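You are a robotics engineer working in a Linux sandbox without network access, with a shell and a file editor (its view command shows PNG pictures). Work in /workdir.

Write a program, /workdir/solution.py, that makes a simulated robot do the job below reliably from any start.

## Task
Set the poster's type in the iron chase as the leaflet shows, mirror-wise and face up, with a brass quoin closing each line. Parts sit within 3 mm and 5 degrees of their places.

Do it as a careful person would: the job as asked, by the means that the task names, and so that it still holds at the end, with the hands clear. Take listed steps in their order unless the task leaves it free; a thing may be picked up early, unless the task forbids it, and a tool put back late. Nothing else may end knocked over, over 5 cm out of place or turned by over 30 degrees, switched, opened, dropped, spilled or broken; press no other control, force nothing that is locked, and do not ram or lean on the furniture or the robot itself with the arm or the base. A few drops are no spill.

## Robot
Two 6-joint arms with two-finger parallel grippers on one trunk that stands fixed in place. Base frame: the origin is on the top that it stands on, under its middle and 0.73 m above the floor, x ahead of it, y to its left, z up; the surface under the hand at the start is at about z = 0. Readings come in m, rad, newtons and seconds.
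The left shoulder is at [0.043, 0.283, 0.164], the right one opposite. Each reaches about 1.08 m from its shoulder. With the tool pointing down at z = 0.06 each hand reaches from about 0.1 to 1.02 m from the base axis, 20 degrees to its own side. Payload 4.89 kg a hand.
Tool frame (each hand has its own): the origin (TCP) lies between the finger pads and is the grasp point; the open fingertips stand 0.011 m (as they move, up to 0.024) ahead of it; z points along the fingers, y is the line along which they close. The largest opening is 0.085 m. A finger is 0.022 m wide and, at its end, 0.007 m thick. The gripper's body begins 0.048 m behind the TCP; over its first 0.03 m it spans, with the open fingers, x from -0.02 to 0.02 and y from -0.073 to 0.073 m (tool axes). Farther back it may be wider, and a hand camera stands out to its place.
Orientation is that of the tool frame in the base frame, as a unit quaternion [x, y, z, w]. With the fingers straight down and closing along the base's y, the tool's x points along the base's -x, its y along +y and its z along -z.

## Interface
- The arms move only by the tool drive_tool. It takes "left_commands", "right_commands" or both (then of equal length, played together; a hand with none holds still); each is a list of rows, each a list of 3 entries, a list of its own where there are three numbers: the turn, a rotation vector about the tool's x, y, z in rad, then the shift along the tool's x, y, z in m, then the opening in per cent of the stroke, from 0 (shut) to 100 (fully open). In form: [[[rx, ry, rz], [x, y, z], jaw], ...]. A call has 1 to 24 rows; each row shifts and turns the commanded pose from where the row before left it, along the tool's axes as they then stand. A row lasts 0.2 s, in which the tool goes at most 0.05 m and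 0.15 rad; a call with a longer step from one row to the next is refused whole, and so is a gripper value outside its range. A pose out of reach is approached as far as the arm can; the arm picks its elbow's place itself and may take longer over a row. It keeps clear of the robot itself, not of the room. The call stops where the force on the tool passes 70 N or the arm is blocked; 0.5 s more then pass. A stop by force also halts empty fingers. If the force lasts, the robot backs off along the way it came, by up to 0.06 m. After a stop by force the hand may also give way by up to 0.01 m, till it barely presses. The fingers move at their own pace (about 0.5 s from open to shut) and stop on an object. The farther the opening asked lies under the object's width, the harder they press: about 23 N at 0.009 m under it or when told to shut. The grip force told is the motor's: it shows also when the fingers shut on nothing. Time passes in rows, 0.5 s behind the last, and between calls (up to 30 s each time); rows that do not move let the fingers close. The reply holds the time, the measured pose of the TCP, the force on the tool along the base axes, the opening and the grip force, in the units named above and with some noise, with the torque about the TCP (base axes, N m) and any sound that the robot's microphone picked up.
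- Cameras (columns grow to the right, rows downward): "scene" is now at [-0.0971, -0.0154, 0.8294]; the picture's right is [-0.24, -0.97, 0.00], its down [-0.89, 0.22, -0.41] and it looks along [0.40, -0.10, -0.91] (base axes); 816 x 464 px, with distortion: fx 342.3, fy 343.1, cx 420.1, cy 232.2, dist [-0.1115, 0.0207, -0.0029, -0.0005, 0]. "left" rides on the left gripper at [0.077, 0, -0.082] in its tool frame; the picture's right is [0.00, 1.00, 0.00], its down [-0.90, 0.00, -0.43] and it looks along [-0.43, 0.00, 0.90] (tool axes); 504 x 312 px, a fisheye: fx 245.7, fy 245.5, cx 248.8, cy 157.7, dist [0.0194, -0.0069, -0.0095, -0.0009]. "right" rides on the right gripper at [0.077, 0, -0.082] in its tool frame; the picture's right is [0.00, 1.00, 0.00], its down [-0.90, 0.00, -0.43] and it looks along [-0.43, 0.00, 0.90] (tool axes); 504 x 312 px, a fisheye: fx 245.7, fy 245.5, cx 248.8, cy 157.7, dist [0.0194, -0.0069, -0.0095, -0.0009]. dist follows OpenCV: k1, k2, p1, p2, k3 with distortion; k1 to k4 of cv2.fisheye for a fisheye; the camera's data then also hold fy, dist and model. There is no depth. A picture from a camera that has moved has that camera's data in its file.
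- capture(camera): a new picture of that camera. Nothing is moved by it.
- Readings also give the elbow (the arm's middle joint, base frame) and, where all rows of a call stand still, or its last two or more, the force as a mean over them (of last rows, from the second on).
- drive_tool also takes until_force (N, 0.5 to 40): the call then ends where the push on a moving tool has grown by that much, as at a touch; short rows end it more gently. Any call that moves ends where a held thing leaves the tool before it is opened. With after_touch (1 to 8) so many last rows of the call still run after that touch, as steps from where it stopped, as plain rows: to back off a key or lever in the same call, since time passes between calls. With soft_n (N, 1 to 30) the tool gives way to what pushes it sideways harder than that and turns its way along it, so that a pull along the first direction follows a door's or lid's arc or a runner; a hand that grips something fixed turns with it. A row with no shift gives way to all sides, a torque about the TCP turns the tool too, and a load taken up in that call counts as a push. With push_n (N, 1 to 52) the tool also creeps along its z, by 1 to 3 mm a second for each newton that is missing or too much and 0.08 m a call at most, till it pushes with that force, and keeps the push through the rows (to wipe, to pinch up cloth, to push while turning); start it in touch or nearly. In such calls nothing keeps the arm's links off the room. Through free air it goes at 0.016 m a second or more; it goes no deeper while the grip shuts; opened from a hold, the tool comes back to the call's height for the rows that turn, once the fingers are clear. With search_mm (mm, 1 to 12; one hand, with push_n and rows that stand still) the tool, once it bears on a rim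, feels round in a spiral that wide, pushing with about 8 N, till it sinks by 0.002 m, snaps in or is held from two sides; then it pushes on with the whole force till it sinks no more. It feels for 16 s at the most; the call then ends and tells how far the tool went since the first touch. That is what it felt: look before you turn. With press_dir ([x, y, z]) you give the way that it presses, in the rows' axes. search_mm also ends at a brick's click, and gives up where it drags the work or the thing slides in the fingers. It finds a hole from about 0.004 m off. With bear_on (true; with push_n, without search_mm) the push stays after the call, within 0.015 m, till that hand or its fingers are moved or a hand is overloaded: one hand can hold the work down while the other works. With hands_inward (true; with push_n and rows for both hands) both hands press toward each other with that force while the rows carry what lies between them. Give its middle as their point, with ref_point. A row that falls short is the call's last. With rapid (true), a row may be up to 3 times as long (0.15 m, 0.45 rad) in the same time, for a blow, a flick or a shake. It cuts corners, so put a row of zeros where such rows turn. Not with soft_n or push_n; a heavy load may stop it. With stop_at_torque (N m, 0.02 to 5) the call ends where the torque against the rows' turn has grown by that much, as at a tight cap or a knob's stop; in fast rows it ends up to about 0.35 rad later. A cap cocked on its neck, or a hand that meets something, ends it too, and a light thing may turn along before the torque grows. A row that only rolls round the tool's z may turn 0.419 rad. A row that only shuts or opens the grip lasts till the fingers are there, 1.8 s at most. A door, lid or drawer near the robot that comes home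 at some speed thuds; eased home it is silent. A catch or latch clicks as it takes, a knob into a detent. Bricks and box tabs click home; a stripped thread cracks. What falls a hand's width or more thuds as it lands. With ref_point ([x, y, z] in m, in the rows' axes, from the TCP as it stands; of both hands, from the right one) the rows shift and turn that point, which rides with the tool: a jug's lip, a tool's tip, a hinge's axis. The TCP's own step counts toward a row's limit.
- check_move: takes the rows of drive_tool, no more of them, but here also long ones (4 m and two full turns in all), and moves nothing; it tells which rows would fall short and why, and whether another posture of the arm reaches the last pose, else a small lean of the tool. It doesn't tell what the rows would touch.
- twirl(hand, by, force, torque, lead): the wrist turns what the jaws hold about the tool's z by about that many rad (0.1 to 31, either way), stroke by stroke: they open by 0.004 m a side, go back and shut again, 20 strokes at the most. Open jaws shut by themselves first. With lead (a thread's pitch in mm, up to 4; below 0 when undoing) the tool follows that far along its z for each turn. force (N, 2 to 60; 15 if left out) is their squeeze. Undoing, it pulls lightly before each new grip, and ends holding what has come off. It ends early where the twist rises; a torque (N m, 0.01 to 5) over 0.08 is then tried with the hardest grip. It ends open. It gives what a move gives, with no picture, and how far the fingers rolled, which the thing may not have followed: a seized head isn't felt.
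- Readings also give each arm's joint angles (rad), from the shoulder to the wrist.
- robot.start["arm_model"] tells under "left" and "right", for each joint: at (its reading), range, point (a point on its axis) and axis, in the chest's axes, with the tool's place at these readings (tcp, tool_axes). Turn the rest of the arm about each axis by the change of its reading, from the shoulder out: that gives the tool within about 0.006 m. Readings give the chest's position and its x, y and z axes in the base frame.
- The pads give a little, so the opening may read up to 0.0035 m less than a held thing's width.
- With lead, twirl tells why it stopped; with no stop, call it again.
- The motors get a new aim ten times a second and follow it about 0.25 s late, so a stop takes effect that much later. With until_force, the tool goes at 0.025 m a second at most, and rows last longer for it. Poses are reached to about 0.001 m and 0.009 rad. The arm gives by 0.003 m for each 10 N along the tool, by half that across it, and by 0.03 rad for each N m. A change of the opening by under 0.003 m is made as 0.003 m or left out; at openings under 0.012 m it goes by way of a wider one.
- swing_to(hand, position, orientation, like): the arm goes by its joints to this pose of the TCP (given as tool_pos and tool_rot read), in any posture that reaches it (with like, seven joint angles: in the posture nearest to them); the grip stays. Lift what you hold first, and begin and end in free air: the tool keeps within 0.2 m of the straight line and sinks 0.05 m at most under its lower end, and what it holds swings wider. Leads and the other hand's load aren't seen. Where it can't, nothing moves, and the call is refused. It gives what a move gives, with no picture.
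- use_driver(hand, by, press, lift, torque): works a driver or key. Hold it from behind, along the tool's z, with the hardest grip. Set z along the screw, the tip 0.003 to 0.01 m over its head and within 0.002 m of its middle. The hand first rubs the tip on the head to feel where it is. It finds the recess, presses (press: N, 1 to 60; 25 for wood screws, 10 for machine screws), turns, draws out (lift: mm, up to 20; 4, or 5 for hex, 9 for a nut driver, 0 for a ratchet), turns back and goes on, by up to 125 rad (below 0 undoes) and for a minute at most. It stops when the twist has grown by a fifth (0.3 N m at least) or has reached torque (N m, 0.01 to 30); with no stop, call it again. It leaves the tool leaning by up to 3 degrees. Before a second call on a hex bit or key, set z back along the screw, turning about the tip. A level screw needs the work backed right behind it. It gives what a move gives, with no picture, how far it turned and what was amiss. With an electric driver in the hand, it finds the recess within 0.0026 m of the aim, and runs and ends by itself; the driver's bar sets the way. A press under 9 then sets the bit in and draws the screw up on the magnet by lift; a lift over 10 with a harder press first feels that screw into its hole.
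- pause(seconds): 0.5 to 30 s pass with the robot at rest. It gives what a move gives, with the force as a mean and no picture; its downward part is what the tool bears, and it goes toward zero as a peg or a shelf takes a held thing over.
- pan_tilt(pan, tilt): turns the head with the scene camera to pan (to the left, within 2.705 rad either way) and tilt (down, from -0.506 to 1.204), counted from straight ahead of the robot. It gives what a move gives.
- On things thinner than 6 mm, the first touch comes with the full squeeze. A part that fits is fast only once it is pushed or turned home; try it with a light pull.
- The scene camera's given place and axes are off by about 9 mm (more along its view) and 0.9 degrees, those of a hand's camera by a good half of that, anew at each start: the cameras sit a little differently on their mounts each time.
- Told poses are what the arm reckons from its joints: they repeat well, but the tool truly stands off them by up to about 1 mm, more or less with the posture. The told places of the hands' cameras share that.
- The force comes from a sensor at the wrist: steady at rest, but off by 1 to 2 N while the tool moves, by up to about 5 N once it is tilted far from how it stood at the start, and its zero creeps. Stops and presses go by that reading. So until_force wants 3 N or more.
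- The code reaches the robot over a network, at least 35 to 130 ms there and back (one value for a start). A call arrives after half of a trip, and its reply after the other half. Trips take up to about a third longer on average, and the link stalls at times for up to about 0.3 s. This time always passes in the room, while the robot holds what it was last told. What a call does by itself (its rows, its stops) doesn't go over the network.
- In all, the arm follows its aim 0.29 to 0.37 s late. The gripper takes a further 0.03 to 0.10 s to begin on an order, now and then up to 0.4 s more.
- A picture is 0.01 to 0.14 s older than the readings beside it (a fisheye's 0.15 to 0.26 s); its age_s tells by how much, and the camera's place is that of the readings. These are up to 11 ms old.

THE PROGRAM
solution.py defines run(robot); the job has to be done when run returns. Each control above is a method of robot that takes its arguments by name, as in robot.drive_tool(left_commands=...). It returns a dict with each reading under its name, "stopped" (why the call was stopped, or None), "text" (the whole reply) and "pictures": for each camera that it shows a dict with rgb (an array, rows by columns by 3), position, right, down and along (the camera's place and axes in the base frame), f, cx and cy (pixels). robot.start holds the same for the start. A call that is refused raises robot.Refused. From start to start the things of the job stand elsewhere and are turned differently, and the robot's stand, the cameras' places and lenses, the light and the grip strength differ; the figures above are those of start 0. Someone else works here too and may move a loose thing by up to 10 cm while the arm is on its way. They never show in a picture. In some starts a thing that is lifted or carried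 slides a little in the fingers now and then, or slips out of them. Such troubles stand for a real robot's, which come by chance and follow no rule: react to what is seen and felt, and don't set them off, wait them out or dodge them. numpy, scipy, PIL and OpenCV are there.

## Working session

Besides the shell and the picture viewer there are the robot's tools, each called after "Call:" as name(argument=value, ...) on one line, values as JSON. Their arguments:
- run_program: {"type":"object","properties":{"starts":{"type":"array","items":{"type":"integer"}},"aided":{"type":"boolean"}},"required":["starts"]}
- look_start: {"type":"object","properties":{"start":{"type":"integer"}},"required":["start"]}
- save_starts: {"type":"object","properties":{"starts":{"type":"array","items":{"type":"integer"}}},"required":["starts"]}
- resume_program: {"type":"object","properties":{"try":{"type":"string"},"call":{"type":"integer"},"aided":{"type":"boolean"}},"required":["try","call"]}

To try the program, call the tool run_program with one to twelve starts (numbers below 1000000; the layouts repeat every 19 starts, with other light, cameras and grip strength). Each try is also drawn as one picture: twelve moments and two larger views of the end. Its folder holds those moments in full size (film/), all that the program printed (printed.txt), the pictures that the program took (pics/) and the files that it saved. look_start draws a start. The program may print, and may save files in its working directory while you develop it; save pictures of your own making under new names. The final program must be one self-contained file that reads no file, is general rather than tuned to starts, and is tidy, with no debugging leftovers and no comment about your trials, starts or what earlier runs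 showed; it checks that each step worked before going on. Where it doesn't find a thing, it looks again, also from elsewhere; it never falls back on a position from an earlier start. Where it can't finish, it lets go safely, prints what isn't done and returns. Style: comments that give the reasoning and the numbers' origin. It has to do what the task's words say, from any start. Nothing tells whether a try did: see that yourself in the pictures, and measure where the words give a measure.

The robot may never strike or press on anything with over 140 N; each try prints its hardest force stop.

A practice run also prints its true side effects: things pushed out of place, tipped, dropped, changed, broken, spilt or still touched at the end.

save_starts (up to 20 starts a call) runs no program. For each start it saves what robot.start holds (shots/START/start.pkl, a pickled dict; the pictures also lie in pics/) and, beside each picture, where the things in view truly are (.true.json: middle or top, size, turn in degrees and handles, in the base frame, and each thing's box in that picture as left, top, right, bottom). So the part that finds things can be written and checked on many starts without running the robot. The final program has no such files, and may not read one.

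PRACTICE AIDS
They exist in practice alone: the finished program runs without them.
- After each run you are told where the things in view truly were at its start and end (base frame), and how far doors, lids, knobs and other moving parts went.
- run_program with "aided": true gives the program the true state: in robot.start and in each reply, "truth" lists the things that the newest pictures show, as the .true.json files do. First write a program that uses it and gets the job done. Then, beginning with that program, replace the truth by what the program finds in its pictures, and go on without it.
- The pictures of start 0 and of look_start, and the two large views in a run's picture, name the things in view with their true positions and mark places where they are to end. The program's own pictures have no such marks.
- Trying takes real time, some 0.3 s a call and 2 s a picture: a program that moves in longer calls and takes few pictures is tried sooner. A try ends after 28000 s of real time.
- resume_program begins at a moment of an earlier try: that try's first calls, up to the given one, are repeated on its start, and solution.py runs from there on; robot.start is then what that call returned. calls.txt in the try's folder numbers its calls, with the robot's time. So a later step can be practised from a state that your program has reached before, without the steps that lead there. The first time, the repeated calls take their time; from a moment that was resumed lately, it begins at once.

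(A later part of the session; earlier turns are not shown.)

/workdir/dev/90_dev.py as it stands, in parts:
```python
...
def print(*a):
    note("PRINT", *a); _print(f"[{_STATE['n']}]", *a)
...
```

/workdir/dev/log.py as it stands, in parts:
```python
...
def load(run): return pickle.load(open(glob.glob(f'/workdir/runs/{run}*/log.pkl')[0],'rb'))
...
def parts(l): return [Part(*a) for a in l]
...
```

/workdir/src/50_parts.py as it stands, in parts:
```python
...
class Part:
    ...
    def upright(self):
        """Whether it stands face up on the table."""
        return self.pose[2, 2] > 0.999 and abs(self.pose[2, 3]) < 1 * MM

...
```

```bash
cd /workdir && cat src/50_parts.py src/60_eyes.py
```

```text
# ---------------------------------------------------------------------------------------------------------------
# Seeing: the parts
# ---------------------------------------------------------------------------------------------------------------

def arc(x, y, radius, first, last):
    return [(x + radius * np.cos(a), y + radius * np.sin(a)) for a in np.radians(np.linspace(first, last, 7))]


# The middle lines of the letters as they lie on the blocks (so mirrored), in mm. Strokes are 5.7 mm wide and are
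# cut off square 2 mm inside a block's sides and 2.5 mm inside its ends.
STROKES = dict(
    R=[[(8.65, -22), (8.65, 22)], [(14, 15.65), *arc(0.5, 6.5, 9.15, 90, 270), (8.65, -2.65)], [(-1, -4), (-9.6, -22)]],
    O=[[*arc(0, 6.5, 9.15, 0, 180), *arc(0, -6.5, 9.15, 180, 360), (9.15, 6.5)]],
    D=[[(8.4, -22), (8.4, 22)], [(14, 15.65), *arc(0, 7.25, 8.4, 90, 180), *arc(0, -7.25, 8.4, 180, 270), (14, -15.65)]],
    A=[[(-10.1, -22), (-0.4, 22)], [(10.1, -22), (0.4, 22)], [(-6, -7.95), (6, -7.95)]],
    E=[[(7.15, -22), (7.15, 22)], [(-14, 15.65), (14, 15.65)], [(-14, -15.65), (14, -15.65)], [(-3.5, 0), (7, 0)]],
    L=[[(7.65, -22), (7.65, 22)], [(-14, -15.65), (14, -15.65)]],
    I=[[(0, -22), (0, 22)]],
    T=[[(0, -22), (0, 15)], [(-14, 15.65), (14, 15.65)]],
    U=[[(10.15, 22), *arc(0, -5.5, 10.15, 360, 180), (-10.15, 22)]])
PLAIN_HEIGHT = dict(space=19 * MM, quoin=20 * MM)  # the parts without a letter
INK_STEP = 0.25 * MM
BLUR_PX = 1.1  # how far the cameras smear colour
GOOD_MATCH = 0.85


@cache
def ink_map(kind):
    """1 where the face is inked, on a 64 mm square round the part's middle."""
    points = grid((-0.032, 0.032), (-0.032, 0.032), INK_STEP)[..., :2]
    ink = np.zeros(points.shape[:2], bool)
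    for line in STROKES.get(kind, ()):
        line = np.array(line) * MM
        ink |= segment_distance(points[:, :, None], line[:-1], line[1:]).min(axis=-1) < 2.85 * MM
    ink &= box_distance(points, (WIDTH[kind] / 2 - 2 * MM, PART_LENGTH / 2 - 2.5 * MM)) < 0
    return cv2.GaussianBlur(ink.astype(np.float32), (0, 0), 1.5)


def half_size(kind):
    return np.array([WIDTH[kind], PART_LENGTH, PLAIN_HEIGHT.get(kind, FACE_Z)]) / 2


@cache
def faces(kind):
    """The outward normals and the offsets of the planes that bound a part's body."""
    x, y, _ = half_size(kind)
    planes = [(0, 0, 1, PLAIN_HEIGHT.get(kind, BODY_Z)), (0, 0, -1, 0)]
    for way in (-1, 1):
        planes += [(way, 0, 0, x), (0, way, 0, y)]
        if kind == "quoin":
            planes += [(way, 0, -TAPER / TAPER_HEIGHT, x - TAPER), (0, way, -TAPER / TAPER_HEIGHT, y - TAPER)]
    planes = np.float32(planes)
    return planes[:, :3], planes[:, 3]


def on_rails(chase, points):
    x, y, _ = np.moveaxis(np.abs(inner(chase, points)), -1, 0)
    return (x < CHASE_HALF[0]) & (y < CHASE_HALF[1]) & ((x > CHANNEL_HALF[0]) | (np.abs(y - LINE_Y[0]) > CHANNEL_HALF[1]))


def on_plate(chase, points, margin):
    return box_distance(inner(chase, points)[..., :2] - PLATE_MIDDLE, PLATE_HALF) < margin


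@dataclass(eq=False)
class Part:
    kind: str
    pose: np.ndarray
    match: float = 0.0  # how well the picture that showed it agreed with this, up to 1
    detail: float = 0.0  # how many pixels of that picture lay on its face
    rivals: tuple = ()  # other letters that agreed nearly as well

    def middle(self):
        return outer(self.pose, half_size(self.kind)[2] * UP)

    def corners(self):
        return outer(self.pose, np.array(list(product((-1, 1), (-1, 1), (0, 2)))) * half_size(self.kind))

    def distance(self, points):
        half = half_size(self.kind)
        return box_distance(inner(self.pose, points) - half[2] * UP, half)

    def upright(self):
        """Whether it stands face up on the table."""
        return self.pose[2, 2] > 0.999 and abs(self.pose[2, 3]) < 1 * MM

    def sits_as(self, other, length=3 * MM, angle=np.radians(5)):
        flips = (0, np.pi) if self.kind in SAME_BOTH_WAYS else (0,)
        return any(close_to(self.pose @ turn(z=flip), other.pose, length, angle) for flip in flips)


def part_around(kind, middle, rotation):
    return Part(kind, shift(*middle) @ rotation @ shift(z=-half_size(kind)[2]))


class Patch:
    """A small square of a view round a point, seen straight on, in which parts are drawn and compared.

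    The chase and the known parts are drawn into it beforehand: they may hide some of a part, and a neighbour must
    not pull a fit toward itself.
    """

    def __init__(self, view, middle, step, half, known=(), chase=None):
        sight = middle - view.eye
        self.frame = shift(*middle)
        self.frame[:3, :3] = Rotation.align_vectors([sight], [UP])[0].as_matrix()
        self.view, self.step, self.half = view, step, half
        self.points = outer(self.frame, grid((-half, half), (-half, half), step))
        self.rays = np.float32(self.points - view.eye)
        pixel = np.linalg.norm(sight) / view.lens["f"]
        self.blur = np.hypot(BLUR_PX * pixel / step, 0.6)
        self.warmth = view.sample(cv2.GaussianBlur(view.warmth, (0, 0), 0.6 * step / pixel), self.points)
        self.backdrop, self.depth = np.zeros_like(self.warmth), np.full_like(self.warmth, 9)  # depth: in ray lengths
        if chase is not None:
            depth = (RAIL_Z - view.eye[2]) / self.rays[..., 2]
            at_rails = view.eye + self.rays * depth[..., None]
            self.depth = np.where(on_rails(chase, at_rails), np.float32(depth), self.depth)
            self.backdrop = self.warmth * on_plate(chase, at_rails, 2 * MM)
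        for part in sorted(known, key=lambda part: np.linalg.norm(part.middle() - view.eye)):
            if segment_distance(part.middle(), view.eye, middle + sight) < 1.4 * half + 0.03:
                self.backdrop, self.depth = self.explain(part)[0], np.minimum(self.depth, self.cast(part)[1])

    def cast(self, part):
        """How much of each cell the part's x side, y side, z side and ink fill, and the part's depth there."""
        normals, offsets = faces(part.kind)
        eye, rays = np.float32(inner(part.pose, self.view.eye)), np.float32(part.pose[:3, :3].T) @ self.rays.reshape(-1, 3).T
        heights = normals @ eye - offsets
        # A ray is inside once it is through all faces that look toward the eye, and till it meets any other.
        lengths = np.abs(heights)[:, None] / np.maximum(-np.sign(heights)[:, None] * normals @ rays, 1e-6)
        lengths, rays = lengths.reshape(-1, *self.depth.shape), rays.reshape(-1, *self.depth.shape)
        axes = np.abs(normals).argmax(axis=1)
        enters = np.array([lengths[(heights > 0) & (axes == axis)].max(axis=0, initial=-9) for axis in range(3)])
        enter, leave = enters.max(axis=0), lengths[heights <= 0].min(axis=0)
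        sharpness = np.float32(0.3 * np.linalg.norm(eye) / self.step)  # edges are a cell wide, so fits see slopes
        sides = np.clip(1 + (enters - enter) * 2 * sharpness, 0, 1)
        body = np.clip(0.5 + (leave - enter) * sharpness, 0, 1) * (enter < self.depth)
        to_face = (np.float32(FACE_Z) - eye[2]) / rays[2]
        face = (eye[:2, None, None] + rays[:2] * to_face + np.float32(0.032)) / INK_STEP - 0.5
        ink = cv2.remap(ink_map(part.kind), face[1], face[0], cv2.INTER_LINEAR) * ((to_face < self.depth) & (eye[2] > FACE_Z))
        return cv2.merge([*(sides * (body * (1 - ink) / sides.sum(axis=0))), ink]), np.where(body > 0.5, enter, np.float32(9))

    def draw(self, part):
        return cv2.GaussianBlur(self.cast(part)[0], (0, 0), self.blur)

    def explain(self, part):
        """The backdrop with the part on it, and the part's layers. The light sets a face's warmth, so that is fitted."""
        layers = self.draw(part)
        behind = self.backdrop * (1 - layers.sum(axis=2))
        columns = layers.reshape(-1, 4)
        shades = np.linalg.solve(columns.T @ columns + np.eye(4), columns.T @ (self.warmth - behind).ravel())
        brightest = max(0, shades[np.argmax(shades * columns.sum(axis=0))])
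        shades = np.clip(shades, [0.2 * brightest] * 3 + [0], [np.inf] * 3 + [0.3 * brightest])
        return behind + layers @ np.float32(shades), layers

    def match(self, part):
        drawn, layers = self.explain(part)
        near = cv2.dilate(layers.sum(axis=2), np.ones((5, 5))) > 0.05
        return 1 - np.mean((drawn - self.warmth)[near] ** 2) / (np.var(self.warmth[near]) + 1) if near.any() else 0.0

    def gains(self, part, small):
        """How much misfit the part, as drawn in the middle of a smaller patch, would take away at each shift."""
        layers = small.draw(part)
        # Of the three sides in view, those that face upward get the most light.
        light = 0.6 + 0.4 * np.maximum(0, np.sign(inner(part.pose, self.view.eye) - UP * half_size(part.kind)) * part.pose[2, :3])
        drawn = layers @ np.float32([*light, 0.1])
        covered = cv2.matchTemplate(self.backdrop * (2 * self.warmth - self.backdrop), layers.sum(axis=2), cv2.TM_CCORR)
        return cv2.matchTemplate(self.warmth, drawn, cv2.TM_CCORR) ** 2 / ((drawn ** 2).sum() + 1) - covered

    def cells(self, points, small):
        """The shifts, as gains() counts them, that put the smaller patch's middle on these points."""
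        eye, local = inner(self.frame, self.view.eye), inner(self.frame, points)
        across = local[..., :2] * eye[2] / (eye[2] - local[..., 2:])
        last = len(self.warmth) - len(small.warmth)
        return tuple(np.moveaxis(np.clip(np.rint(across / self.step + last / 2), 0, last).astype(int), -1, 0))

    def material(self, part):
        """What the part is made of. Neither ink nor a glint changes this hue, as both are grey."""
        weights = self.draw(part)[..., 2:].sum(axis=2) ** 6
        redness = self.view.sample(self.view.red - GREY_EXCESS * self.view.green, self.points)
        hue = (weights * redness).sum() / ((weights * self.warmth).sum() + 1)
        return "quoin" if hue < 0.39 else "space" if hue > 0.62 else "wood"


STANDING, SLIDING, FREE = [0, 1, 5], [2], [0, 1, 2, 3, 4, 5]  # of the shifts along x, y, z and the turns


def refine(patches, part, freedoms):
    """Moves the part till it agrees best with the patches (Gauss-Newton); returns the misfit that is left."""
    def moved(numbers):
        step = np.zeros(6)
        step[freedoms] = numbers
        centre = shift(z=half_size(part.kind)[2])
        return Part(part.kind, part.pose @ centre @ shift(*step[:3] * MM) @ turn(*step[3:] * 0.05) @ np.linalg.inv(centre))

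    def misfit(trial):
        return np.concatenate([(patch.explain(trial)[0] - patch.warmth).ravel() for patch in patches])

    now = misfit(part)
    for _ in range(4 + 2 * len(freedoms)):
        slopes = np.array([misfit(moved(nudge)) - now for nudge in 0.3 * np.eye(len(freedoms))]).T / 0.3
        change = np.linalg.lstsq(slopes, -now, rcond=1e-3)[0]
        change /= max(1, np.abs(change).max() / 2)
        # Along the line of sight a part changes little, and the plain step falls short.
        trials = [moved(change * stretch) for stretch in (1, 2.5)]
        left, trial = min(((misfit(trial), trial) for trial in trials), key=lambda pair: pair[0] @ pair[0])
        gain = 1 - (left @ left) / (now @ now + 1)
        if gain > 0:
            now, part.pose = left, trial.pose
        if gain < 0.004:
            break
    part.match = np.mean([patch.match(part) for patch in patches])
    return now @ now


def best_trials(views, trials, middles, known, chase, count):
    """Of some (kind, rotation) and middles, the parts that promise to explain the views best, each unlike the others."""
    centre = middles.mean(axis=0)
    half = 0.032 + np.abs(middles - centre).max()
    pairs = [(Patch(view, centre, 2 * MM, round(half / (2 * MM)) * 2 * MM, known, chase), Patch(view, centre, 2 * MM, 0.03))
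             for view in views]
    cells, scored = [wide.cells(middles, small) for wide, small in pairs], []
    for kind, rotation in trials:
        part = part_around(kind, centre, rotation)
        gains = sum(wide.gains(part, small)[where] for (wide, small), where in zip(pairs, cells))
        scored.append((gains.max(), part_around(kind, middles[gains.argmax()], rotation)))
    best = []
    for _, part in sorted(scored, key=lambda entry: -entry[0]):
        if len(best) < count and not any(part.kind == other.kind and close_to(part.pose, other.pose, 1, 0.6) for other in best):
            best.append(part)
    return best


def identify(view, spot, known, chase):
    """The upright part within 15 mm of a spot on the table that explains the picture best."""
    middles, rivals = spot + grid((-0.015, 0.015), (-0.015, 0.015), 1.5 * MM, FACE_Z / 2).reshape(-1, 3), []
    for kinds, count in ((STROKES, 5), (["quoin"], 1)):
        rivals += best_trials([view], [(kind, turn(z=yaw)) for kind in kinds for yaw in
                                       np.radians(np.arange(0, 180 if kind in SAME_BOTH_WAYS else 360, 10))],
                              middles, known, chase, count)
    fine = Patch(view, rivals[0].middle(), 1 * MM, 0.036, known, chase)
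    for part in rivals:
        part.pose[2, 3] = 0
    misfits = [refine([fine], part, STANDING) for part in rivals]
    material = fine.material(rivals[int(np.argmin(misfits))])
    for i, part in enumerate(rivals):
        if (material == "wood") != (part.kind in STROKES):
            misfits[i], part.match = 2 * misfits[i], part.match / 2
        elif material != "wood":
            part.kind = material
    best = rivals[int(np.argmin(misfits))]
    best.rivals = tuple(part.kind for part, misfit in zip(rivals, misfits) if misfit < 1.3 * min(misfits) and part is not best)
    best.detail = cv2.contourArea(np.float32(view.project(best.corners()[[1, 3, 7, 5]])))
    return best


# The ways a part can lie: face up, on a side, on an end, face down.
RESTS = [np.eye(4), turn(y=np.pi / 2), turn(y=-np.pi / 2), turn(x=np.pi / 2), turn(x=-np.pi / 2), turn(y=np.pi)]


def locate_fallen(views, kind, point, known, chase):
    """A part that lies anyhow within 4 cm of a point, perhaps on other things; views from several sides tell how."""
    rests = RESTS[:1] + RESTS[3:4] if kind == "space" else RESTS  # the space is plain and as good as square
    trials = [(kind, turn(z=yaw) @ tilt @ rest) for rest in rests for yaw in np.radians(np.arange(0, 360, 15))
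              for tilt in (np.eye(4), turn(x=0.45), turn(x=-0.45), turn(y=0.45), turn(y=-0.45))]
    for reach, some in ((0.045, trials[::35]), (0.012, trials)):
        middles = np.vstack([grid((-reach, reach), (-reach, reach), 3 * MM, z).reshape(-1, 3) for z in np.arange(9, 46, 4) * MM])
        rivals = best_trials(views, some, middles + point * (1, 1, 0), known, chase, 8)
        point = rivals[0].middle()
    patches = [Patch(view, point, 1.2 * MM, 0.042, known, chase) for view in views]
    return min(rivals, key=lambda part: refine(patches, part, FREE))


def unexplained(view, known, chase, margin):
    """How much warm colour each pixel has that neither a known part nor the chase's plate accounts for."""
< truncated lines 277-347 >
... postures=None):
        """Balls that stand for what hides the table from a camera; the guard's capsules less its 15 mm of margin."""
        balls = [np.c_[np.linspace(a, b, 12), np.full(12, r)] for a, b, r in POST[:2]]
        balls.append(np.c_[np.linspace((-0.08, 0, 0.095), (0.05, 0, 0.095), 6), np.full(6, 0.032)])
        for hand in HANDS:
            arm = Skeleton(hand, (postures or {}).get(hand, self.bot.posture(hand)))
            centres, radii = arm.balls(arm.trunk + arm.limb + arm.wrist, count=8)
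            balls.append(np.c_[centres[0], radii - 0.015])
            centres, radii = arm.balls([], HAND_BALLS[:8] if hand == camera else HAND_BALLS)
            balls.append(np.c_[centres[0], radii])
            if self.held and self.held.hand == hand:
                part = self.held.at(arm.tool[0])
                balls += [np.r_[part.middle() + y * part.pose[:3, 1], 0.02] for y in (-0.011, 0.011)]
        return np.vstack(balls)

    def picture(self, camera):
        if camera in HANDS:
            self.bot.settle(camera)  # a hand's picture is up to 0.26 s old
        picture = self.bot.robot.capture(camera=camera)["pictures"][camera]
        return View(picture, self.mounts[camera], self.screens(camera))

    def go_and_look(self, point, distance, hands=HANDS, yaw=None, slant=0.0):
        """Takes a hand's picture of a point, from about the wished side and slant, or else the handiest one."""
        bot, options = self.bot, []
        sight = np.array([-np.sin(CLEAR_SIGHT), 0, np.cos(CLEAR_SIGHT)])
        for hand, this_yaw, this_slant in product(hands, np.radians(np.arange(0, 360, 22.5)), (0, 0.25, 0.5, 0.7)):
            pose = (shift(*point) @ turn(z=this_yaw) @ turn(y=CLEAR_SIGHT - this_slant) @ DOWN
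                    @ shift(*-distance * sight - CAMERA_IN_TOOL))
            posture = posture_of(hand, pose)
            if posture is not None:
                effort = np.abs(posture - bot.posture(hand)) @ POSTURE_SCALE
                off_side = 0 if yaw is None else abs(wrap(this_yaw - yaw))
                options.append((2 * abs(this_slant - slant) + off_side + effort * (1 if yaw is None else 0.1), hand, pose))
        for _, hand, pose in sorted(options, key=lambda option: option[0]):
            park = bot.park_for(hand, [pose], 0.03)
            if park is None or bot.room(hand, park).gap(posture_of(hand, pose), TRAVEL_FLOOR)[0] < 0.005:
                continue
            screens = self.screens(hand, {hand: posture_of(hand, pose), HANDS[hand == "left"]: park})
            round_it = point + 0.02 * np.array([(1, 0, 0), (-1, 0, 0), (0, 1, 0), (0, -1, 0)])
            if in_sight(outer(pose, CAMERA_IN_TOOL), round_it, screens).all():
                with suppress(NoWay):
                    bot.make_way(hand, park)
                    bot.travel(hand, pose)
                    return self.picture(hand)
        return None

    # --- the chase and the leaflet ---

    def get_bearings(self):
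        """Finds the chase and the leaflet with the head's camera, then measures them and the cameras' errors."""
        bot = self.bot
        for pan, tilt in ((0.0, 1.15), (0.3, 1.0), (-0.3, 1.0), (0.0, 1.2)):
            bot.robot.pan_tilt(pan=pan, tilt=tilt)
            scene = self.picture("scene")
            leaflet, rough = find_leaflet(scene), find_chase(scene, grid((0.1, 0.55), (-0.4, 0.4), 0.012))
            if leaflet is not None and rough is not None:
                break
        else:
            raise Trouble("the chase or the leaflet is not to be seen")
        bot.leaflet, self.chase = leaflet, rough
        views = [view for hand in HANDS for view in self.calibrate(hand)]
        if close_to(rough, self.chase, 0.035, 0.1):  # any more is not the head camera's error: the chase was moved
            correction = self.chase @ np.linalg.inv(rough)
            self.mounts["scene"] = np.r_[step_between(scene.told, correction @ scene.told)[::-1]]
            bot.leaflet = correction @ leaflet
        view = self.go_and_look(outer(bot.leaflet, (-0.02, 0, 0)), 0.36, yaw=0.0, slant=0.25)
        if view and (leaflet := find_leaflet(view)) is not None:
            bot.leaflet = leaflet
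        for view in filter(None, (views[0], views[-1], view)):
            self.take_in(view)

    def calibrate(self, hand):
        """The told place of a hand's camera is off by up to a centimetre. Views of the chase from all round tell how."""
        toward = self.chase[:3, 3] - ARM_FOOT * MIRROR[hand]
        views, chases = [], []
        wishes = [(1.6, 0.5, 0.26), (0.0, 0.0, 0.3), (0.0, 0.5, 0.21), (-0.8, 0.0, 0.2), (-1.6, 0.25, 0.3),
                  (0.8, 0.25, 0.24), (-0.8, 0.5, 0.28), (0.4, 0.0, 0.25)]
        for side, slant, distance in 2 * wishes:
            view = self.go_and_look(outer(self.chase, RAIL_Z * UP), distance, [hand], np.arctan2(*toward[1::-1]) + side, slant)
            chase = view and find_chase(view, outer(self.chase, grid((-0.12, 0.12), (-0.12, 0.12), 0.012)))
            if chase is not None:
                views.append(view)
                chases.append(align_chase(view, chase)[0])
            if len(views) >= 5:
                mount, chase, error = calibrate(views, chases)
                note("calibrated", hand, np.round(mount * 1e3, 1), xyy(chase), round(error, 2), len(views))
                # A sound fit leaves about 0.2 pixels, and every view agrees with it unless the chase was moved.
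                if error < 0.5 and all(close_to(chase, alone, 0.02, 0.1) for alone in chases):
                    self.mounts[hand], self.chase = mount, chase
                    return views
                self.chase = chases[-1]
                del views[0], chases[0]
        raise Trouble(f"the {hand} camera's views of the chase do not agree")

    def measure_chase(self, view, guess):
        """Measures the chase anew, and tells whether the picture bears the guess out."""
        chase, support = align_chase(view, guess)
        note("chase", xyy(np.linalg.inv(self.chase) @ chase), round(support, 2))
        if support < 0.45:  # a wrong pose gives up to 0.3
            return False
        for part in self.set.values():
            part.pose = chase @ np.linalg.inv(self.chase) @ part.pose
        self.chase = chase
        return True

    def view_chase(self, hands=HANDS):
        """A picture of the whole chase, which is measured in it, and sought if it has been moved."""
        for distance, slant in ((0.25, 0.0), (0.34, 0.25), (0.3, 0.5), (0.42, 0.0)):
            view = self.go_and_look(outer(self.chase, RAIL_Z * UP), distance, hands, slant=slant)
            if view and self.measure_chase(view, self.chase):
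                return view
            guess = view and find_chase(view, outer(self.chase, grid((-0.15, 0.15), (-0.15, 0.15), 0.012)))
            if guess is not None:
                self.measure_chase(view, guess)  # the next picture is aimed at it and has to agree
        raise Trouble("the chase is not to be seen")

    # --- single parts ---

    def slid(self, view):
        """How far the held part has slid down in the fingers."""
        taken = self.held.at(self.bot.pose(self.held.hand))
        patch = Patch(view, taken.middle(), 1 * MM, 0.04, self.known(), self.chase)
        trials = [Part(taken.kind, taken.pose @ shift(z=-down * MM)) for down in (-4, 0, 4, 8, 12, 16)]
        part = min(trials, key=lambda trial: refine([patch], trial, SLIDING))
        note("in hand", np.round(inner(taken.pose, part.pose[:3, 3]) / MM, 1), round(part.match, 2), truly(taken))
        return -inner(taken.pose, part.pose[:3, 3])[2]

    def in_place(self, view, part):
        """Whether the picture shows this part in the chase, within the task's 3 mm and 5 degrees."""
        seen = replace(part)
        refine([Patch(view, part.middle(), 1 * MM, 0.03, self.known(), self.chase)], seen, STANDING)
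        note("in place", part.kind, xyy(np.linalg.inv(part.pose) @ seen.pose), round(seen.match, 2), truly(part))
        return seen.match > 0.7 and seen.sits_as(part)

    # --- the loose parts ---

    def known(self):
        return [part for part in (*self.set.values(), *self.loose) if part.match >= GOOD_MATCH]

    def open_to(self, view):
        """The spots that a picture shows. Those behind the leaflet are not, and the blocks printed on it are none."""
        shown = view.clear(SPOTS + 0.012 * UP)
        rays = SPOTS[shown] + np.linspace(0, 0.8, 12)[:, None, None] * (view.eye - SPOTS[shown])
        shown[shown] = easel_distance(self.bot.leaflet, rays).min(axis=0) > 0.004
        return shown

    def survey(self, view, shown, margin):
        warm = unexplained(view, self.known(), self.chase, margin)
        self.suspect[shown] = view.sample(warm, SPOTS[shown] + 0.015 * UP)

    def take_in(self, view):
        """Brings the list of loose parts up to date with what a hand's picture shows well; returns those it shows."""
        shown, offsets = self.open_to(view), SPOTS - view.eye
        # Letters are read safely up to 48 degrees from the vertical and 0.48 m away.
        shown &= (np.linalg.norm(offsets[..., :2], axis=-1) < 1.1 * view.eye[2]) & (np.linalg.norm(offsets, axis=-1) < 0.48)
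        wanted = shown & (box_distance(inner(self.chase, SPOTS), CHASE_HALF) > 0.008)
        others = [part for part in self.known() if not part.upright()]
        others += [self.held.at(self.bot.pose(self.held.hand))] if self.held else []
        found = find_parts(view, SPOTS, wanted, others, self.chase)
        note("seen", [(p.kind, *xyy(p.pose), round(p.match, 2), *p.rivals) for p in found])
        # A part's whole face is in the picture where its middle lies 28 mm inside what is shown.
        core = cv2.erode(np.uint8(shown), cv2.getStructuringElement(cv2.MORPH_ELLIPSE, (15, 15))) > 0
        for old in [part for part in self.loose if part.upright()]:
            gap, new = min(((np.linalg.norm(new.middle() - old.middle()), new) for new in found),
                           key=lambda entry: entry[0], default=(np.inf, old))
            if gap < (0.018 if new.match else 0.03):
                if not new.match or (gap < 0.005 and old.detail * old.match ** 8 > 1.3 * new.detail * new.match ** 8):
                    found[found.index(new)] = old
                elif new.kind == old.kind and new.sits_as(old, 0.008, 0.1):  # the two pictures bear each other out
                    new.match = max(new.match, old.match)
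                self.loose.remove(old)
            elif core[near(old.middle(), 0.004)].any():
                self.loose.remove(old)
        self.loose += found
        self.seen |= shown
        self.survey(view, shown, 3)
        return found

    def look_at(self, point, distance, **wishes):
        view = self.go_and_look(point, distance, **wishes)
        return self.take_in(view) if view else []

    def examine(self, point, kinds):
        """Looks at a point from three sides for a part of these kinds that lies anyhow. Returns it, or None."""
        views = list(filter(None, (self.go_and_look(point * (1, 1, 0) + 0.015 * UP, 0.24, yaw=yaw, slant=0.7)
                                   for yaw in np.radians([120, 0, -120]))))
        if len(views) < 2:
            return None
        self.loose = [part for part in self.loose if np.linalg.norm((part.middle() - point)[:2]) > 0.02]
        for view in views:
            self.take_in(view)
        self.loose = [part for part in self.loose if np.linalg.norm((part.middle() - point)[:2]) > 0.02]
        part = max((locate_fallen(views, kind, point, self.known(), self.chase) for kind in kinds), key=lambda part: part.match)
        note("examined", np.round(point, 3), part.kind, xyy(part.pose), np.round(part.middle() / MM), np.round(part.pose[2, :3], 2), round(part.match, 2), truly(part))
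        if part.match < GOOD_MATCH or any(other.distance(part.middle()) < 0 for other in self.known()):
            return None
        if part.pose[2, 2] > 0.99 and abs(part.pose[2, 3]) < 3 * MM:
            part.pose = flat(*part.pose[:2, 3], yaw_of(part.pose))
        self.loose = [other for other in self.loose if other in self.known() or other.distance(part.middle()) > 0.015] + [part]
        self.suspect[near(part.middle(), 0.035)] = 0
        return part

    def find_again(self, kind, point):
        """Looks for a part that got away near a point. It may have tumbled, so one view is not trusted."""
        before = self.known()
        points = [part.middle() for part in self.look_at(point * (1, 1, 0), 0.3)
                  if all(np.linalg.norm(part.middle() - old.middle()) > 0.015 for old in before)]
        spot, strength = strongest(self.suspect, near(point, 0.15), 3)
        points = sorted(points + [spot] * int(strength > 0.03), key=lambda spot: np.linalg.norm(spot - point))
        return next(filter(None, (self.examine(spot, [kind]) for spot in points[:2] + [point])), None)

    def missing(self, kinds):
        return list(Counter(kinds) - Counter(part.kind for part in self.loose if part.match >= GOOD_MATCH))

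    def search(self, kinds):
        """Looks round till loose parts of these kinds are known.

        First where the head's camera sees something, next closely at what stays unexplained or may have been
        misread, and last wherever no hand has looked yet.
        """
        if not self.missing(kinds):
            return
        scene = self.picture("scene")
        self.survey(scene, self.open_to(scene), 6)
        self.seen[:] = False
        on_table = easel_distance(self.bot.leaflet, SPOTS) > 0
        to_view, to_examine, reread = on_table.copy(), on_table.copy(), []
        while missing := self.missing(kinds):
            new, new_strength = strongest(self.suspect, to_view, 3)
            odd, odd_strength = strongest(self.suspect, to_examine & self.seen, 3)
            unseen, unseen_share = strongest(1, on_table & to_view & ~self.seen, 8)
            counts = Counter(part.kind for part in self.known())
            doubtful = [part.middle() for part in self.loose
                        if (set(part.rivals) & set(missing) or counts[part.kind] > ALL_KINDS.count(part.kind))
                        and all(np.linalg.norm(part.middle() - point) > 0.02 for point in reread)]
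            note("search", missing, round(new_strength, 3), round(odd_strength, 3), len(doubtful), round(unseen_share, 2))
            if new_strength > 0.04:
                to_view &= ~near(new, 0.03)
                self.look_at(new, 0.28)
            elif doubtful:
                reread.append(doubtful[0])
                self.look_at(doubtful[0], 0.18)
            elif odd_strength > 0.06:
                to_examine &= ~near(odd, 0.04)
                self.examine(odd, missing)
            elif unseen_share > 0.4:
                to_view &= ~near(unseen, 0.06)
                self.look_at(unseen, 0.35)
            else:
                return
```

```bash
cd /workdir && cat dev/log.py dev/lib.py dev/90_dev.py dev/91_inject.py dev/build.sh; cat v/f1.txt v/f2.txt; ps aux | grep python | head
```

```text
exec(open('/workdir/dev/lib.py').read())
def note(*a): print(*a)
def truly(p): return ''
def load(run): return pickle.load(open(glob.glob(f'/workdir/runs/{run}*/log.pkl')[0],'rb'))
def entry(L,n): return min(L,key=lambda e:abs(e['n']-n))
def bgr(e): return cv2.imdecode(e['png'],1)
def view_of(e): return View(dict(e['lens'],rgb=bgr(e)[...,::-1]),e['mount'],e['screens'])
def parts(l): return [Part(*a) for a in l]
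def draw(v,ps,scale=2,im=None,colour=(255,255,0)):
    if im is None: im=cv2.resize(v.lens['rgb'][...,::-1],None,fx=scale,fy=scale,interpolation=cv2.INTER_CUBIC)
    for p in ps:
        c=np.rint((v.project(p.corners())+.5)*scale-.5).astype(np.int32)
        cv2.polylines(im,[c[[1,3,7,5]]],True,colour,1)
        for k in (0,2,4,6): cv2.line(im,tuple(map(int,c[k])),tuple(map(int,c[k+1])),colour,1)
        u=v.project(outer(p.pose,[(0,.021,.023),(0,.035,.023)]))*scale
        cv2.line(im,*[tuple(map(int,a)) for a in u],(0,0,255),1)
        cv2.putText(im,f'{p.kind[:2]} {p.match:.2f}',tuple(map(int,u[1])),0,.45,(255,255,255),1)
    return im
def sheet(ims,cols,out='/workdir/v/d.png'):
    h=max(i.shape[0] for i in ims); w=max(i.shape[1] for i in ims)
    ims=[cv2.copyMakeBorder(i,0,h-i.shape[0],0,w-i.shape[1],0) for i in ims]
    while len(ims)%cols: ims.append(0*ims[0])
    cv2.imwrite(out,np.vstack([np.hstack(ims[i:i+cols]) for i in range(0,len(ims),cols)]))
if __name__=='__main__' and sys.argv[0].endswith('log.py'):
    L=load(sys.argv[1]); ims=[]; sc=float(sys.argv[2])
    for n in sys.argv[3:]:
        e=entry(L,int(n)); v=view_of(e); ps=[]
        if e['held']: ps=[Part(e['held']['kind'],e['tool'][e['held']['hand']]@np.linalg.inv(e['held']['hold']))]
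        im=draw(v,ps,sc); cv2.putText(im,str(e['n']),(5,15),0,.5,(255,255,255),1); ims.append(im)
    sheet(ims,2 if sc>1.2 else 3)
import sys,json,glob,time,pickle
exec(''.join(open(f).read() for f in sorted(glob.glob('/workdir/src/*.py'))))
def kind_of(n): return 'space' if 'space' in n else 'quoin' if 'quoin' in n else n.split()[1].upper()
def things(s):
    out={}
    for f in glob.glob(f'shots/{s}/pics/*.true.json'):
        for t in json.load(open(f))['things']: out[(t['name'],tuple(t['centre']))]=t
    return list(out.values())
def truth(s):
    T=things(s); ch=[t for t in T if 'chase' in t['name']][0]; C=flat(*ch['centre'][:2],np.radians(ch['yaw']))
    return C,[(kind_of(t['name']),flat(*t['centre'][:2],np.radians(t['yaw']))) for t in T if t is not ch and ('block' in t['name'] or 'quoin' in t['name'])]
def start(s): return pickle.load(open(f'shots/{s}/start.pkl','rb'))
def xyy(p): return np.round([p[0,3]*1e3,p[1,3]*1e3,np.degrees(yaw_of(p))],1)


# ----- development only -----
import pickle, time, traceback
_T0 = time.time(); _STATE = {"t": 0, "n": 0, "truth": None}; _LOG = []
def xyy(p): return [round(float(v), 1) for v in (p[0, 3] * 1e3, p[1, 3] * 1e3, np.degrees(yaw_of(p)))]
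def _s(a):
    if isinstance(a, (list, tuple)): return "(" + " ".join(_s(b) for b in a) + ")"
    if isinstance(a, (float, np.floating)): return f"{a:.4g}"
    return str(a)
def note(*a):
    _LINES.append(f"[{_STATE['n']} {_STATE['t']:.0f}s {time.time() - _T0:.0f}r] " + " ".join(_s(b) for b in a))
_LINES = []; _CAP = 1500; _MAXTRY = 12
def truly(part):
    T = [t for t in (_STATE["truth"] or []) if "chase" not in t["name"]]
    if not T: return ""
    t = min(T, key=lambda t: np.linalg.norm(np.array(t["centre"]) - part.middle()))
    d = (np.array(t["centre"]) - part.middle()) @ part.pose[:3, :3] * 1e3
    return f"TRUE {t['name'].split()[1]} {np.round(d, 1)} yaw {np.degrees(wrap(np.radians(t['yaw']) - yaw_of(part.pose))):.0f} tilt {t.get('tilt')}"
_drive = Bot.drive
def _drive_logged(self, hand, poses, **o):
    r = _drive(self, hand, poses, **o)
    if r == "the arm fell short":
        note("SHORT", hand, len(poses), np.round(poses[-1][:3, 3], 3), np.round(self.pose(hand)[:3, 3], 3), np.round(step_between(poses[-1], self.pose(hand))[0], 3), self.reading["text"][:700])
    return r
Bot.drive = _drive_logged
_print = print
def print(*a):
    note("PRINT", *a); _print(f"[{_STATE['n']}]", *a)
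class _Proxy:
    def __init__(self, robot): self._r = robot; self.start = robot.start; self.Refused = robot.Refused
    def __getattr__(self, name):
        f = getattr(self._r, name)
        def call(**k):
            _STATE["n"] += 1
            if time.time() - _T0 > _CAP or sum("Trying" in l for l in _LINES[-400:]) > _MAXTRY: raise RuntimeError("dev cap")
            r = f(**k)
            if "t" in r: _STATE["t"] = r["t"]
            if r.get("truth"): _STATE["truth"] = r["truth"]
            if r.get("stopped") and "as much as was asked" not in r["stopped"]: note("STOPPED", r["stopped"])
            for line in r["text"].splitlines():
                if "sound" in line.lower() or "heard" in line.lower(): note("SOUND", line)
            return r
        return call
_picture = Eyes.picture
def _logged(self, camera):
    v = _picture(self, camera)
    lens = {k: w for k, w in v.lens.items() if k != "rgb"}
    st = lambda L: [(p.kind, p.pose.copy(), p.match) for p in L]
    _LOG.append(dict(n=_STATE["n"], camera=camera, lens=lens, png=cv2.imencode(".png", v.lens["rgb"][..., ::-1])[1], screens=v.screens,
                     mount=self.mounts.get(camera, np.zeros(6)), chase=self.chase, leaflet=self.bot.leaflet, loose=st(self.loose), set=st(self.set.values()),
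                     held=self.held and dict(vars(self.held)), tool={h: self.bot.pose(h) for h in HANDS}, truth=_STATE["truth"]))
    return v
Eyes.picture = _logged
_run = run
def run(robot):
    try:
        _run(_Proxy(robot))
    except Exception:
        print(traceback.format_exc())
    finally:
        pickle.dump(_LOG, open("log.pkl", "wb")); open("notes.txt", "w").write("\n".join(_LINES) + "\n")
        _print("pictures", len(_LOG), "calls", _STATE["n"], "robot s", _STATE["t"], "real s", round(time.time() - _T0))

# ----- development only: parts are let go in mid-carry, to exercise the recovery -----
_INJ = dict(rng=None, job=None, count=0)
_init = Job.__init__
def _init2(self, robot):
    _init(self, robot); _INJ["job"] = self
    _INJ["rng"] = np.random.default_rng(int(abs(sum(robot.start["left_tool_pos"]) + 3 * sum(robot.start["right_tool_pos"])) * 1e5) + _SEED)
Job.__init__ = _init2
_drive2 = Bot.drive
def _drive_inject(self, hand, poses, **o):
    held, rng = _INJ["job"].eyes.held, _INJ["rng"]
    if (held and held.hand == hand and not o and len(poses) > 4 and poses[0][2, 3] > 0.06 and self.opening[hand] < held.span
            and _INJ["count"] < _DROPS and rng.random() < _P):
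        _INJ["count"] += 1
        k = int(rng.integers(1, min(len(poses) - 1, 20)))
        if rng.random() < _LATE: k = min(20, max(1, len(poses) - int(rng.integers(1, 4))))
        rows = self.rows(hand, poses[:k + 2]); r = rows[hand + "_commands"]
        for row in r[k:]: row[2] += 25
        self.robot.drive_tool(**rows); self.aim[hand] = poses[:k + 2][-1]
        _drive2(self, hand, [self.aim[hand]])
        note("INJECTED drop", held.kind, np.round(poses[k][:3, 3], 3))
        return "the held thing left the tool"
    return _drive2(self, hand, poses, **o)
Bot.drive = _drive_inject
_SEED, _DROPS, _P, _LATE = 0, 4, 0.4, 0.4
_CAP = 2200; _MAXTRY = 16
#!/bin/sh
cd /workdir; cat src/*.py dev/90_dev.py "$@" > solution.py; python3 -c "import solution"; rm -rf __pycache__
agent     4702  0.0  0.0   4320  2648 ?        S    15:27   0:00 grep python
```

```bash
cd /workdir && sed -n 272,310p src/50_parts.py; sed -n 1,45p src/60_eyes.py
```

```text
    return min(rivals, key=lambda part: refine(patches, part, FREE))


def unexplained(view, known, chase, margin):
    """How much warm colour each pixel has that neither a known part nor the chase's plate accounts for."""
    warm = np.clip(view.warmth / (view.green + 10) - 0.2, 0, 0.4)
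    plate = outer(chase, [(*PLATE_MIDDLE + PLATE_HALF * way, RAIL_Z) for way in product((-1, 0, 1), (-1, 1))])
    for corners in [plate] + [part.corners() for part in known]:
        outline = cv2.convexHull(np.rint(view.project(corners)).astype(np.int32))
        cv2.polylines(cv2.fillConvexPoly(warm, outline, 0), [outline], True, 0, 2 * margin)
    return warm


def find_parts(view, spots, wanted, known, chase):
    """The parts that stand at the wanted ones of the spots (a 4 mm grid on the table), beside the known ones."""
    pixels, wanted, parts = view.project(spots + 0.012 * UP), wanted.copy(), []
    for _ in range(30):
        warm = read_at(unexplained(view, [*known, *parts], chase, 2), pixels)
        promise = cv2.GaussianBlur(warm * wanted, (0, 0), 2.5) * wanted
        if promise.max() < 0.06:  # an upright letter gives 0.15 or more
            break
        spot = spots[np.unravel_index(promise.argmax(), promise.shape)]
        wanted &= np.linalg.norm(spots - spot, axis=-1) > 0.012
        part = identify(view, spot, [*known, *parts], chase)
        if part.match < GOOD_MATCH and np.linalg.norm(part.pose[:3, 3] - spot) > 0.008:
            part = identify(view, part.pose[:3, 3], [*known, *parts], chase)
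        parts.append(part)
    # The first of two neighbours was fitted while the second was not known.
    for i, part in enumerate(parts):
        if any(np.linalg.norm(part.middle() - later.middle()) < 0.07 for later in parts[i + 1:]):
            parts[i] = identify(view, part.pose[:3, 3], [*known, *parts[:i], *parts[i + 1:]], chase)
    # One that is partly hidden may be misread, so it only counts as something that is in the way.
    return [part if view.clear(part.corners()[1::2]).all() else replace(part, match=0.0) for part in parts]


# ---------------------------------------------------------------------------------------------------------------
# Looking round, and keeping track of what lies where
# ---------------------------------------------------------------------------------------------------------------

CAMERA_IN_TOOL = np.array([0.077, 0.0, -0.082])
CLEAR_SIGHT = 0.25  # how far the middle of the picture above the fingers lies from the tool's z
SPOTS = grid((-0.1, 0.72), (-0.64, 0.64), 0.004)  # the table


def near(point, radius):
    return np.linalg.norm((SPOTS - point)[..., :2], axis=-1) < radius


def strongest(values, where, blur):
    """The spot at which a map over the table is highest once blurred (by so many cells), and how high."""
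    values = cv2.GaussianBlur(np.float32(values * where), (0, 0), blur) * where
    return SPOTS.reshape(-1, 3)[values.argmax()], values.max()


@dataclass
class Held:
    hand: str
    kind: str
    hold: np.ndarray  # the tool's pose in the part's frame
    span: float  # the part's width between the fingers
    for_setting: bool

    def at(self, tool):
        return Part(self.kind, tool @ np.linalg.inv(self.hold))


class Eyes:
    def __init__(self, bot):
        self.bot = bot
        self.mounts = {camera: np.zeros(6) for camera in (*HANDS, "scene")}
        self.chase, self.held = None, None
        self.loose, self.set = [], {}  # the set parts by their number in PLACES
        self.seen = np.zeros(SPOTS.shape[:2], bool)
        self.suspect = np.zeros(SPOTS.shape[:2])  # warm colour that no known part accounts for

    def screens(self, camera, postures=None):
        """Balls that stand for what hides the table from a camera; the guard's capsules less its 15 mm of margin."""
        balls = [np.c_[np.linspace(a, b, 12), np.full(12, r)] for a, b, r in POST[:2]]
```

```bash
cd /workdir && cat > dev/t9.py <<'E'
exec(open('/workdir/dev/log.py').read().split("if __name__")[0])
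for run in sys.argv[1:]:
    L=load(run); print(run,len(L),[(e['n'],p.kind,round(p.match,2)) for e in L for p in parts(e['loose']) if not p.upright()][:20])
E
time python3 dev/t9.py 016_start4 016_start5 016_start22 016_start7; time timeout 100 python3 dev/feas4.py 4
```

```text
016_start4 54 []
016_start5 54 []
016_start22 82 []
016_start7 106 []
4 3s R:2 O:1 D:1 A:1 sp:1 D:2 E:1 qu:1 L:1 E:2 I:2 T:1 U:1 R:2L A:4 (made up) qu:2
real	0m0.593s
user	0m0.630s
sys	0m0.105s

real	0m2.988s
user	0m3.037s
sys	0m0.122s
```

```bash
cd /workdir && grep -h -c "" runs/016_start*/notes.txt; for s in 4 5 22; do echo == $s; grep -E "examined|PRINT|INJECTED|option.*False|clearing" runs/016_start$s/notes.txt | cut -c1-230; done
```

```text
331
324
189
149
94
355
== 4
[158 227s 183r] INJECTED drop A [ 0.31  -0.042  0.083]
[158 227s 183r] PRINT Trying again: the left arm was stopped on its way: the held thing left the tool.
[175 248s 202r] examined [ 0.266 -0.026  0.   ] A (277.7 -27.1 -88.3) [267. -28.  32.] [-0.02  0.93  0.37] 0.93 TRUE a [-0.5  0.6 -0.8] yaw -3 tilt 70
[175 248s 202r] option A (277.7 -27.1 -88.3) left 7.7 False 6.4 -0.88
[181 263s 211r] clearing (437.5 12.5 90) [0. 0. 1.] -0.77
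[232 336s 268r] INJECTED drop space [ 0.347 -0.03   0.092]
[232 336s 268r] PRINT Trying again: the left arm was stopped on its way: the held thing left the tool.
[250 367s 292r] examined [ 0.338 -0.022  0.   ] space (339.4 -33.4 9.1) [339. -27.  29.] [-0.1  -0.65  0.75] 0.89 TRUE space [-0.1  0.2  0.1] yaw 179 tilt 41
[250 367s 293r] option space (339.4 -33.4 9.1) left 7.6 False 6.4 -0.88
[256 378s 298r] clearing (437.5 12.5 -90) [0. 0. 1.] -0.98
[258 383s 304r] PRINT Trying again: the left arm was stopped on its way: stopped in row 24 (left hand): the held thing left the tool; the commanded pose is now the measured one.
[277 413s 327r] examined [0.428 0.029 0.01 ] space (428.1 30.1 -74.3) [428.  30.   9.] [-0.04  0.01  1.  ] 0.98 TRUE space [-0.3 -0.   0.8] yaw -180 tilt 90
[321 484s 376r] INJECTED drop D [ 0.266 -0.168  0.094]
[321 484s 376r] PRINT Trying again: the left arm was stopped on its way: the held thing left the tool.
[340 511s 402r] examined [ 0.258 -0.189  0.012] D (258.5 -183.8 178.2) [ 258. -190.   21.] [ 0.   -0.57  0.82] 0.97 TRUE d [ 0.3 -0.4 -0.1] yaw -1 tilt 34
[340 511s 402r] option D (258.5 -183.8 178.2) right 3.7 False 3 -1
[346 525s 410r] PRINT Trying again: there is no free spot for the D.
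[346 525s 411r] PRINT Trying again: there is no free spot for the D.
[346 525s 411r] PRINT Trying again: there is no free spot for the D.
[346 525s 411r] PRINT Trying again: there is no free spot for the D.
[346 525s 411r] PRINT Trying again: there is no free spot for the D.
[346 525s 411r] PRINT Trying again: there is no free spot for the D.
[346 525s 411r] PRINT Giving up: there is no free spot for the D.
[350 531s 417r] PRINT Not set: D (line 1), E (line 1), quoin (line 1), L (line 2), E (line 2), I (line 2), T (line 2), U (line 2), R (line 2), A (line 2), quoin (line 2).
== 5
[88 122s 102r] INJECTED drop R [0.345 0.092 0.092]
[88 122s 102r] PRINT Trying again: the left arm was stopped on its way: the held thing left the tool.
[106 148s 123r] examined [0.392 0.117 0.01 ] R (388.7 106 175.2) [391. 117.  13.] [-1.    0.02 -0.  ] 0.97 TRUE r [-0.7 -0.6 -0.1] yaw 81 tilt 90
[106 148s 123r] option R (388.7 106 175.2) left 5 False 4.5 -0.73
[112 160s 129r] clearing (387.5 162.5 -135) [0. 0. 1.] -0.68
[115 164s 133r] INJECTED drop R [0.341 0.098 0.094]
[115 164s 133r] PRINT Trying again: the left arm was stopped on its way: the held thing left the tool.
[132 188s 152r] examined [0.33  0.046 0.   ] R (326.9 56.5 -171.4) [334.  48.  27.] [ 0.97 -0.21  0.14] 0.95 TRUE r [-0.2 -1.  -1.9] yaw -6 tilt 80
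[132 188s 152r] option R (326.9 56.5 -171.4) left 8.1 False 6.9 -0.73
[138 201s 160r] clearing (387.5 162.5 -90) [0. 0. 1.] -0.78
[141 208s 165r] INJECTED drop R [0.392 0.158 0.096]
[141 208s 165r] PRINT Trying again: the left arm was stopped on its way: the held thing left the tool.
[160 240s 191r] examined [0.331 0.139 0.012] R (333.7 140.7 1.3) [334. 141.  11.] [ 0.02 -0.   -1.  ] 0.99 TRUE r [ 0.1 -1.3 -1.2] yaw -0 tilt 180
[160 240s 191r] option R (333.7 140.7 1.3) left 11.9 False 10.5 -0.73
[166 254s 199r] clearing (479.4 -354.4 -45) [-1.  0.  0.] -0.67
[169 260s 204r] INJECTED drop R [ 0.412 -0.292  0.072]
[169 260s 204r] PRINT Trying again: the left arm was stopped on its way: the held thing left the tool.
[192 296s 231r] examined [ 0.464 -0.227  0.011] R (462.4 -229.5 -39.6) [ 463. -229.   11.] [ 0.02 -0.01 -1.  ] 0.99 TRUE r [ 0.7  0.1 -1.2] yaw -0 tilt 180
[192 296s 232r] option R (462.4 -229.5 -39.6) right 13.5 False 10.5 -0.73
[198 312s 240r] clearing (479.4 -354.4 -45) [-1.  0.  0.] -0.67
[219 344s 267r] examined [ 0.488 -0.362  0.014] R (478.7 -354.3 -64.8) [ 487. -362.   13.] [-1. -0.  0.] 0.98 TRUE r [-0.9 -0.3 -0.9] yaw -161 tilt 90
[219 344s 267r] option R (478.7 -354.3 -64.8) right 7.1 False 6.06 -0.73
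[224 357s 273r] PRINT Trying again: the fingers closed to 46 mm on the R.
[243 382s 294r] examined [ 0.485 -0.361  0.01 ] R (478.8 -354.1 -32.3) [ 487. -362.   13.] [-1.    0.    0.01] 0.98 TRUE r [-1.   0.2 -0.1] yaw 166 tilt 90
[243 382s 295r] option R (478.8 -354.1 -32.3) right 7.1 False 6.06 -0.73
[248 394s 301r] PRINT Trying again: the fingers closed to 46 mm on the R.
[267 420s 322r] examined [ 0.485 -0.361  0.01 ] R (479.1 -353.8 -21.4) [ 487. -362.   13.] [-1.    0.01  0.01] 0.98 TRUE r [-0.9 -0.1 -0.1] yaw 154 tilt 90
[267 420s 322r] option R (479.1 -353.8 -21.4) right 7.1 False 6.06 -0.73
[272 432s 328r] PRINT Trying again: the fingers closed to 46 mm on the R.
[291 457s 347r] examined [ 0.484 -0.36   0.01 ] R (479.1 -353.8 -65.7) [ 487. -362.   13.] [-1.   -0.    0.01] 0.98 TRUE r [-0.8  0.6 -0.8] yaw -161 tilt 90
[291 457s 347r] option R (479.1 -353.8 -65.7) right 7.1 False 6.06 -0.73
[296 470s 354r] PRINT Giving up: the fingers closed to 46 mm on the R.
[315 495s 374r] examined [ 0.485 -0.36   0.01 ] R (479.3 -353.3 15.6) [ 487. -362.   13.] [-1.    0.01  0.  ] 0.98 TRUE r [-1.1  0.1 -0.6] yaw 117 tilt 90
[319 504s 379r] PRINT Not set: R (line 1), O (line 1), D (line 1), A (line 1), space (line 1), D (line 1), E (line 1), quoin (line 1), L (line 2), E (line 2), I (line 2), T (line 2), U (line 2), R (line 2), A (line 2), quoin (line
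== 22
[101 142s 121r] INJECTED drop O [ 0.244 -0.062  0.083]
[101 142s 121r] PRINT Trying again: the left arm was stopped on its way: the held thing left the tool.
[120 170s 145r] examined [ 0.21 -0.12  0.01] O (200.2 -117.9 161.9) [ 212. -116.   13.] [-1.    0.01 -0.03] 0.97 TRUE o [-0.6 -1.6  0.2] yaw -153 tilt 90
[120 170s 145r] option O (200.2 -117.9 161.9) right 9.7 False 9 -1
[126 183s 153r] clearing (201 -187.5 0) [-1.  0.  0.] -1
[149 222s 185r] examined [ 0.213 -0.188  0.014] O (201.4 -187.8 163.9) [ 213. -188.   14.] [-1.    0.01 -0.04] 0.98 TRUE o [-0.4 -0.4  0.1] yaw -164 tilt 90
[149 222s 185r] option O (201.4 -187.8 163.9) left 5.3 False 4.5 -0.73
[155 236s 193r] clearing (287.5 -162.5 180) [0. 0. 1.] -0.65
[204 306s 247r] INJECTED drop D [ 0.331 -0.134  0.094]
[204 306s 247r] PRINT Trying again: the left arm was stopped on its way: the held thing left the tool.
[222 336s 273r] examined [ 0.325 -0.129  0.012] D (325.5 -129 -75.3) [ 326. -129.   11.] [-0.01 -0.01  1.  ] 0.97 TRUE d [-0.1  0.4  1.3] yaw -1 tilt 0
[309 468s 377r] INJECTED drop D [ 0.399 -0.184  0.085]
[309 468s 377r] PRINT Trying again: the left arm was stopped on its way: the held thing left the tool.
[327 492s 400r] examined [ 0.383 -0.188  0.01 ] D (387 -196.4 -99.1) [ 383. -186.   13.] [-1.    0.   -0.01] 0.98 TRUE d [-0.1 -1.  -0.7] yaw 31 tilt 90
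[327 492s 400r] option D (387 -196.4 -99.1) left 5.8 False 4.5 -0.73
[334 514s 414r] clearing (312.5 137.5 180) [0. 0. 1.] -0.68
[361 559s 451r] INJECTED drop D [0.348 0.002 0.086]
[361 559s 451r] PRINT Trying again: the left arm was stopped on its way: the held thing left the tool.
[378 582s 471r] examined [0.334 0.03  0.   ] D (332.4 35.4 179) [332.  31.  27.] [-0.01 -0.42  0.91] 0.97 TRUE d [ 0.2 -0.6  0.2] yaw 0 tilt 25
[378 582s 471r] option D (332.4 35.4 179) left 6.1 False 5.4 -1
[383 594s 478r] PRINT Trying again: the fingers closed to 46 mm on the D.
[403 627s 504r] examined [0.334 0.026 0.   ] D (332.1 35.2 179.1) [332.  30.  26.] [-0.   -0.42  0.91] 0.96 TRUE d [-0.  -0.8  0.2] yaw -0 tilt 25
[403 627s 504r] option D (332.1 35.2 179.1) left 6.1 False 5.4 -1
[408 638s 510r] PRINT Trying again: the fingers closed to 46 mm on the D.
[428 671s 535r] examined [0.334 0.026 0.   ] D (332.1 34 179.2) [332.  29.  26.] [-0.   -0.4   0.92] 0.97 TRUE d [-0.  -0.9  0.4] yaw -0 tilt 24
[428 671s 535r] option D (332.1 34 179.2) left 6.1 False 5.4 -1
[433 683s 541r] PRINT Trying again: the fingers closed to 46 mm on the D.
[453 716s 567r] examined [0.334 0.026 0.   ] D (332 34 179.1) [332.  29.  26.] [-0.   -0.4   0.92] 0.97 TRUE d [-0.1 -0.9  0.5] yaw -0 tilt 23
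[453 716s 567r] option D (332 34 179.1) left 6.1 False 5.4 -1
[458 728s 573r] PRINT Trying again: the fingers closed to 46 mm on the D.
[478 760s 600r] examined [0.334 0.026 0.   ] D (332 32.9 179) [332.  28.  26.] [-0.01 -0.38  0.92] 0.97 TRUE d [-0.2 -0.5 -0.1] yaw -0 tilt 22
[478 760s 600r] option D (332 32.9 179) left 6.1 False 5.4 -1
[483 772s 607r] PRINT Trying again: the fingers closed to 46 mm on the D.
[503 805s 632r] examined [0.334 0.026 0.   ] D (331.9 31.5 179.3) [332.  27.  25.] [-0.01 -0.37  0.93] 0.96 TRUE d [-0.2 -0.9  0.2] yaw -0 tilt 21
[503 805s 632r] option D (331.9 31.5 179.3) left 6.2 False 5.4 -1
[508 817s 639r] PRINT Giving up: the fingers closed to 46 mm on the D.
[528 849s 662r] examined [0.334 0.026 0.   ] D (332 30.6 179.2) [332.  27.  25.] [-0.01 -0.35  0.93] 0.97 TRUE d [-0.2 -0.8  0.7] yaw -0 tilt 20
[532 862s 668r] PRINT Not set: D (line 1), E (line 1), quoin (line 1), L (line 2), E (line 2), I (line 2), T (line 2), U (line 2), R (line 2), A (line 2), quoin (line 2).
```

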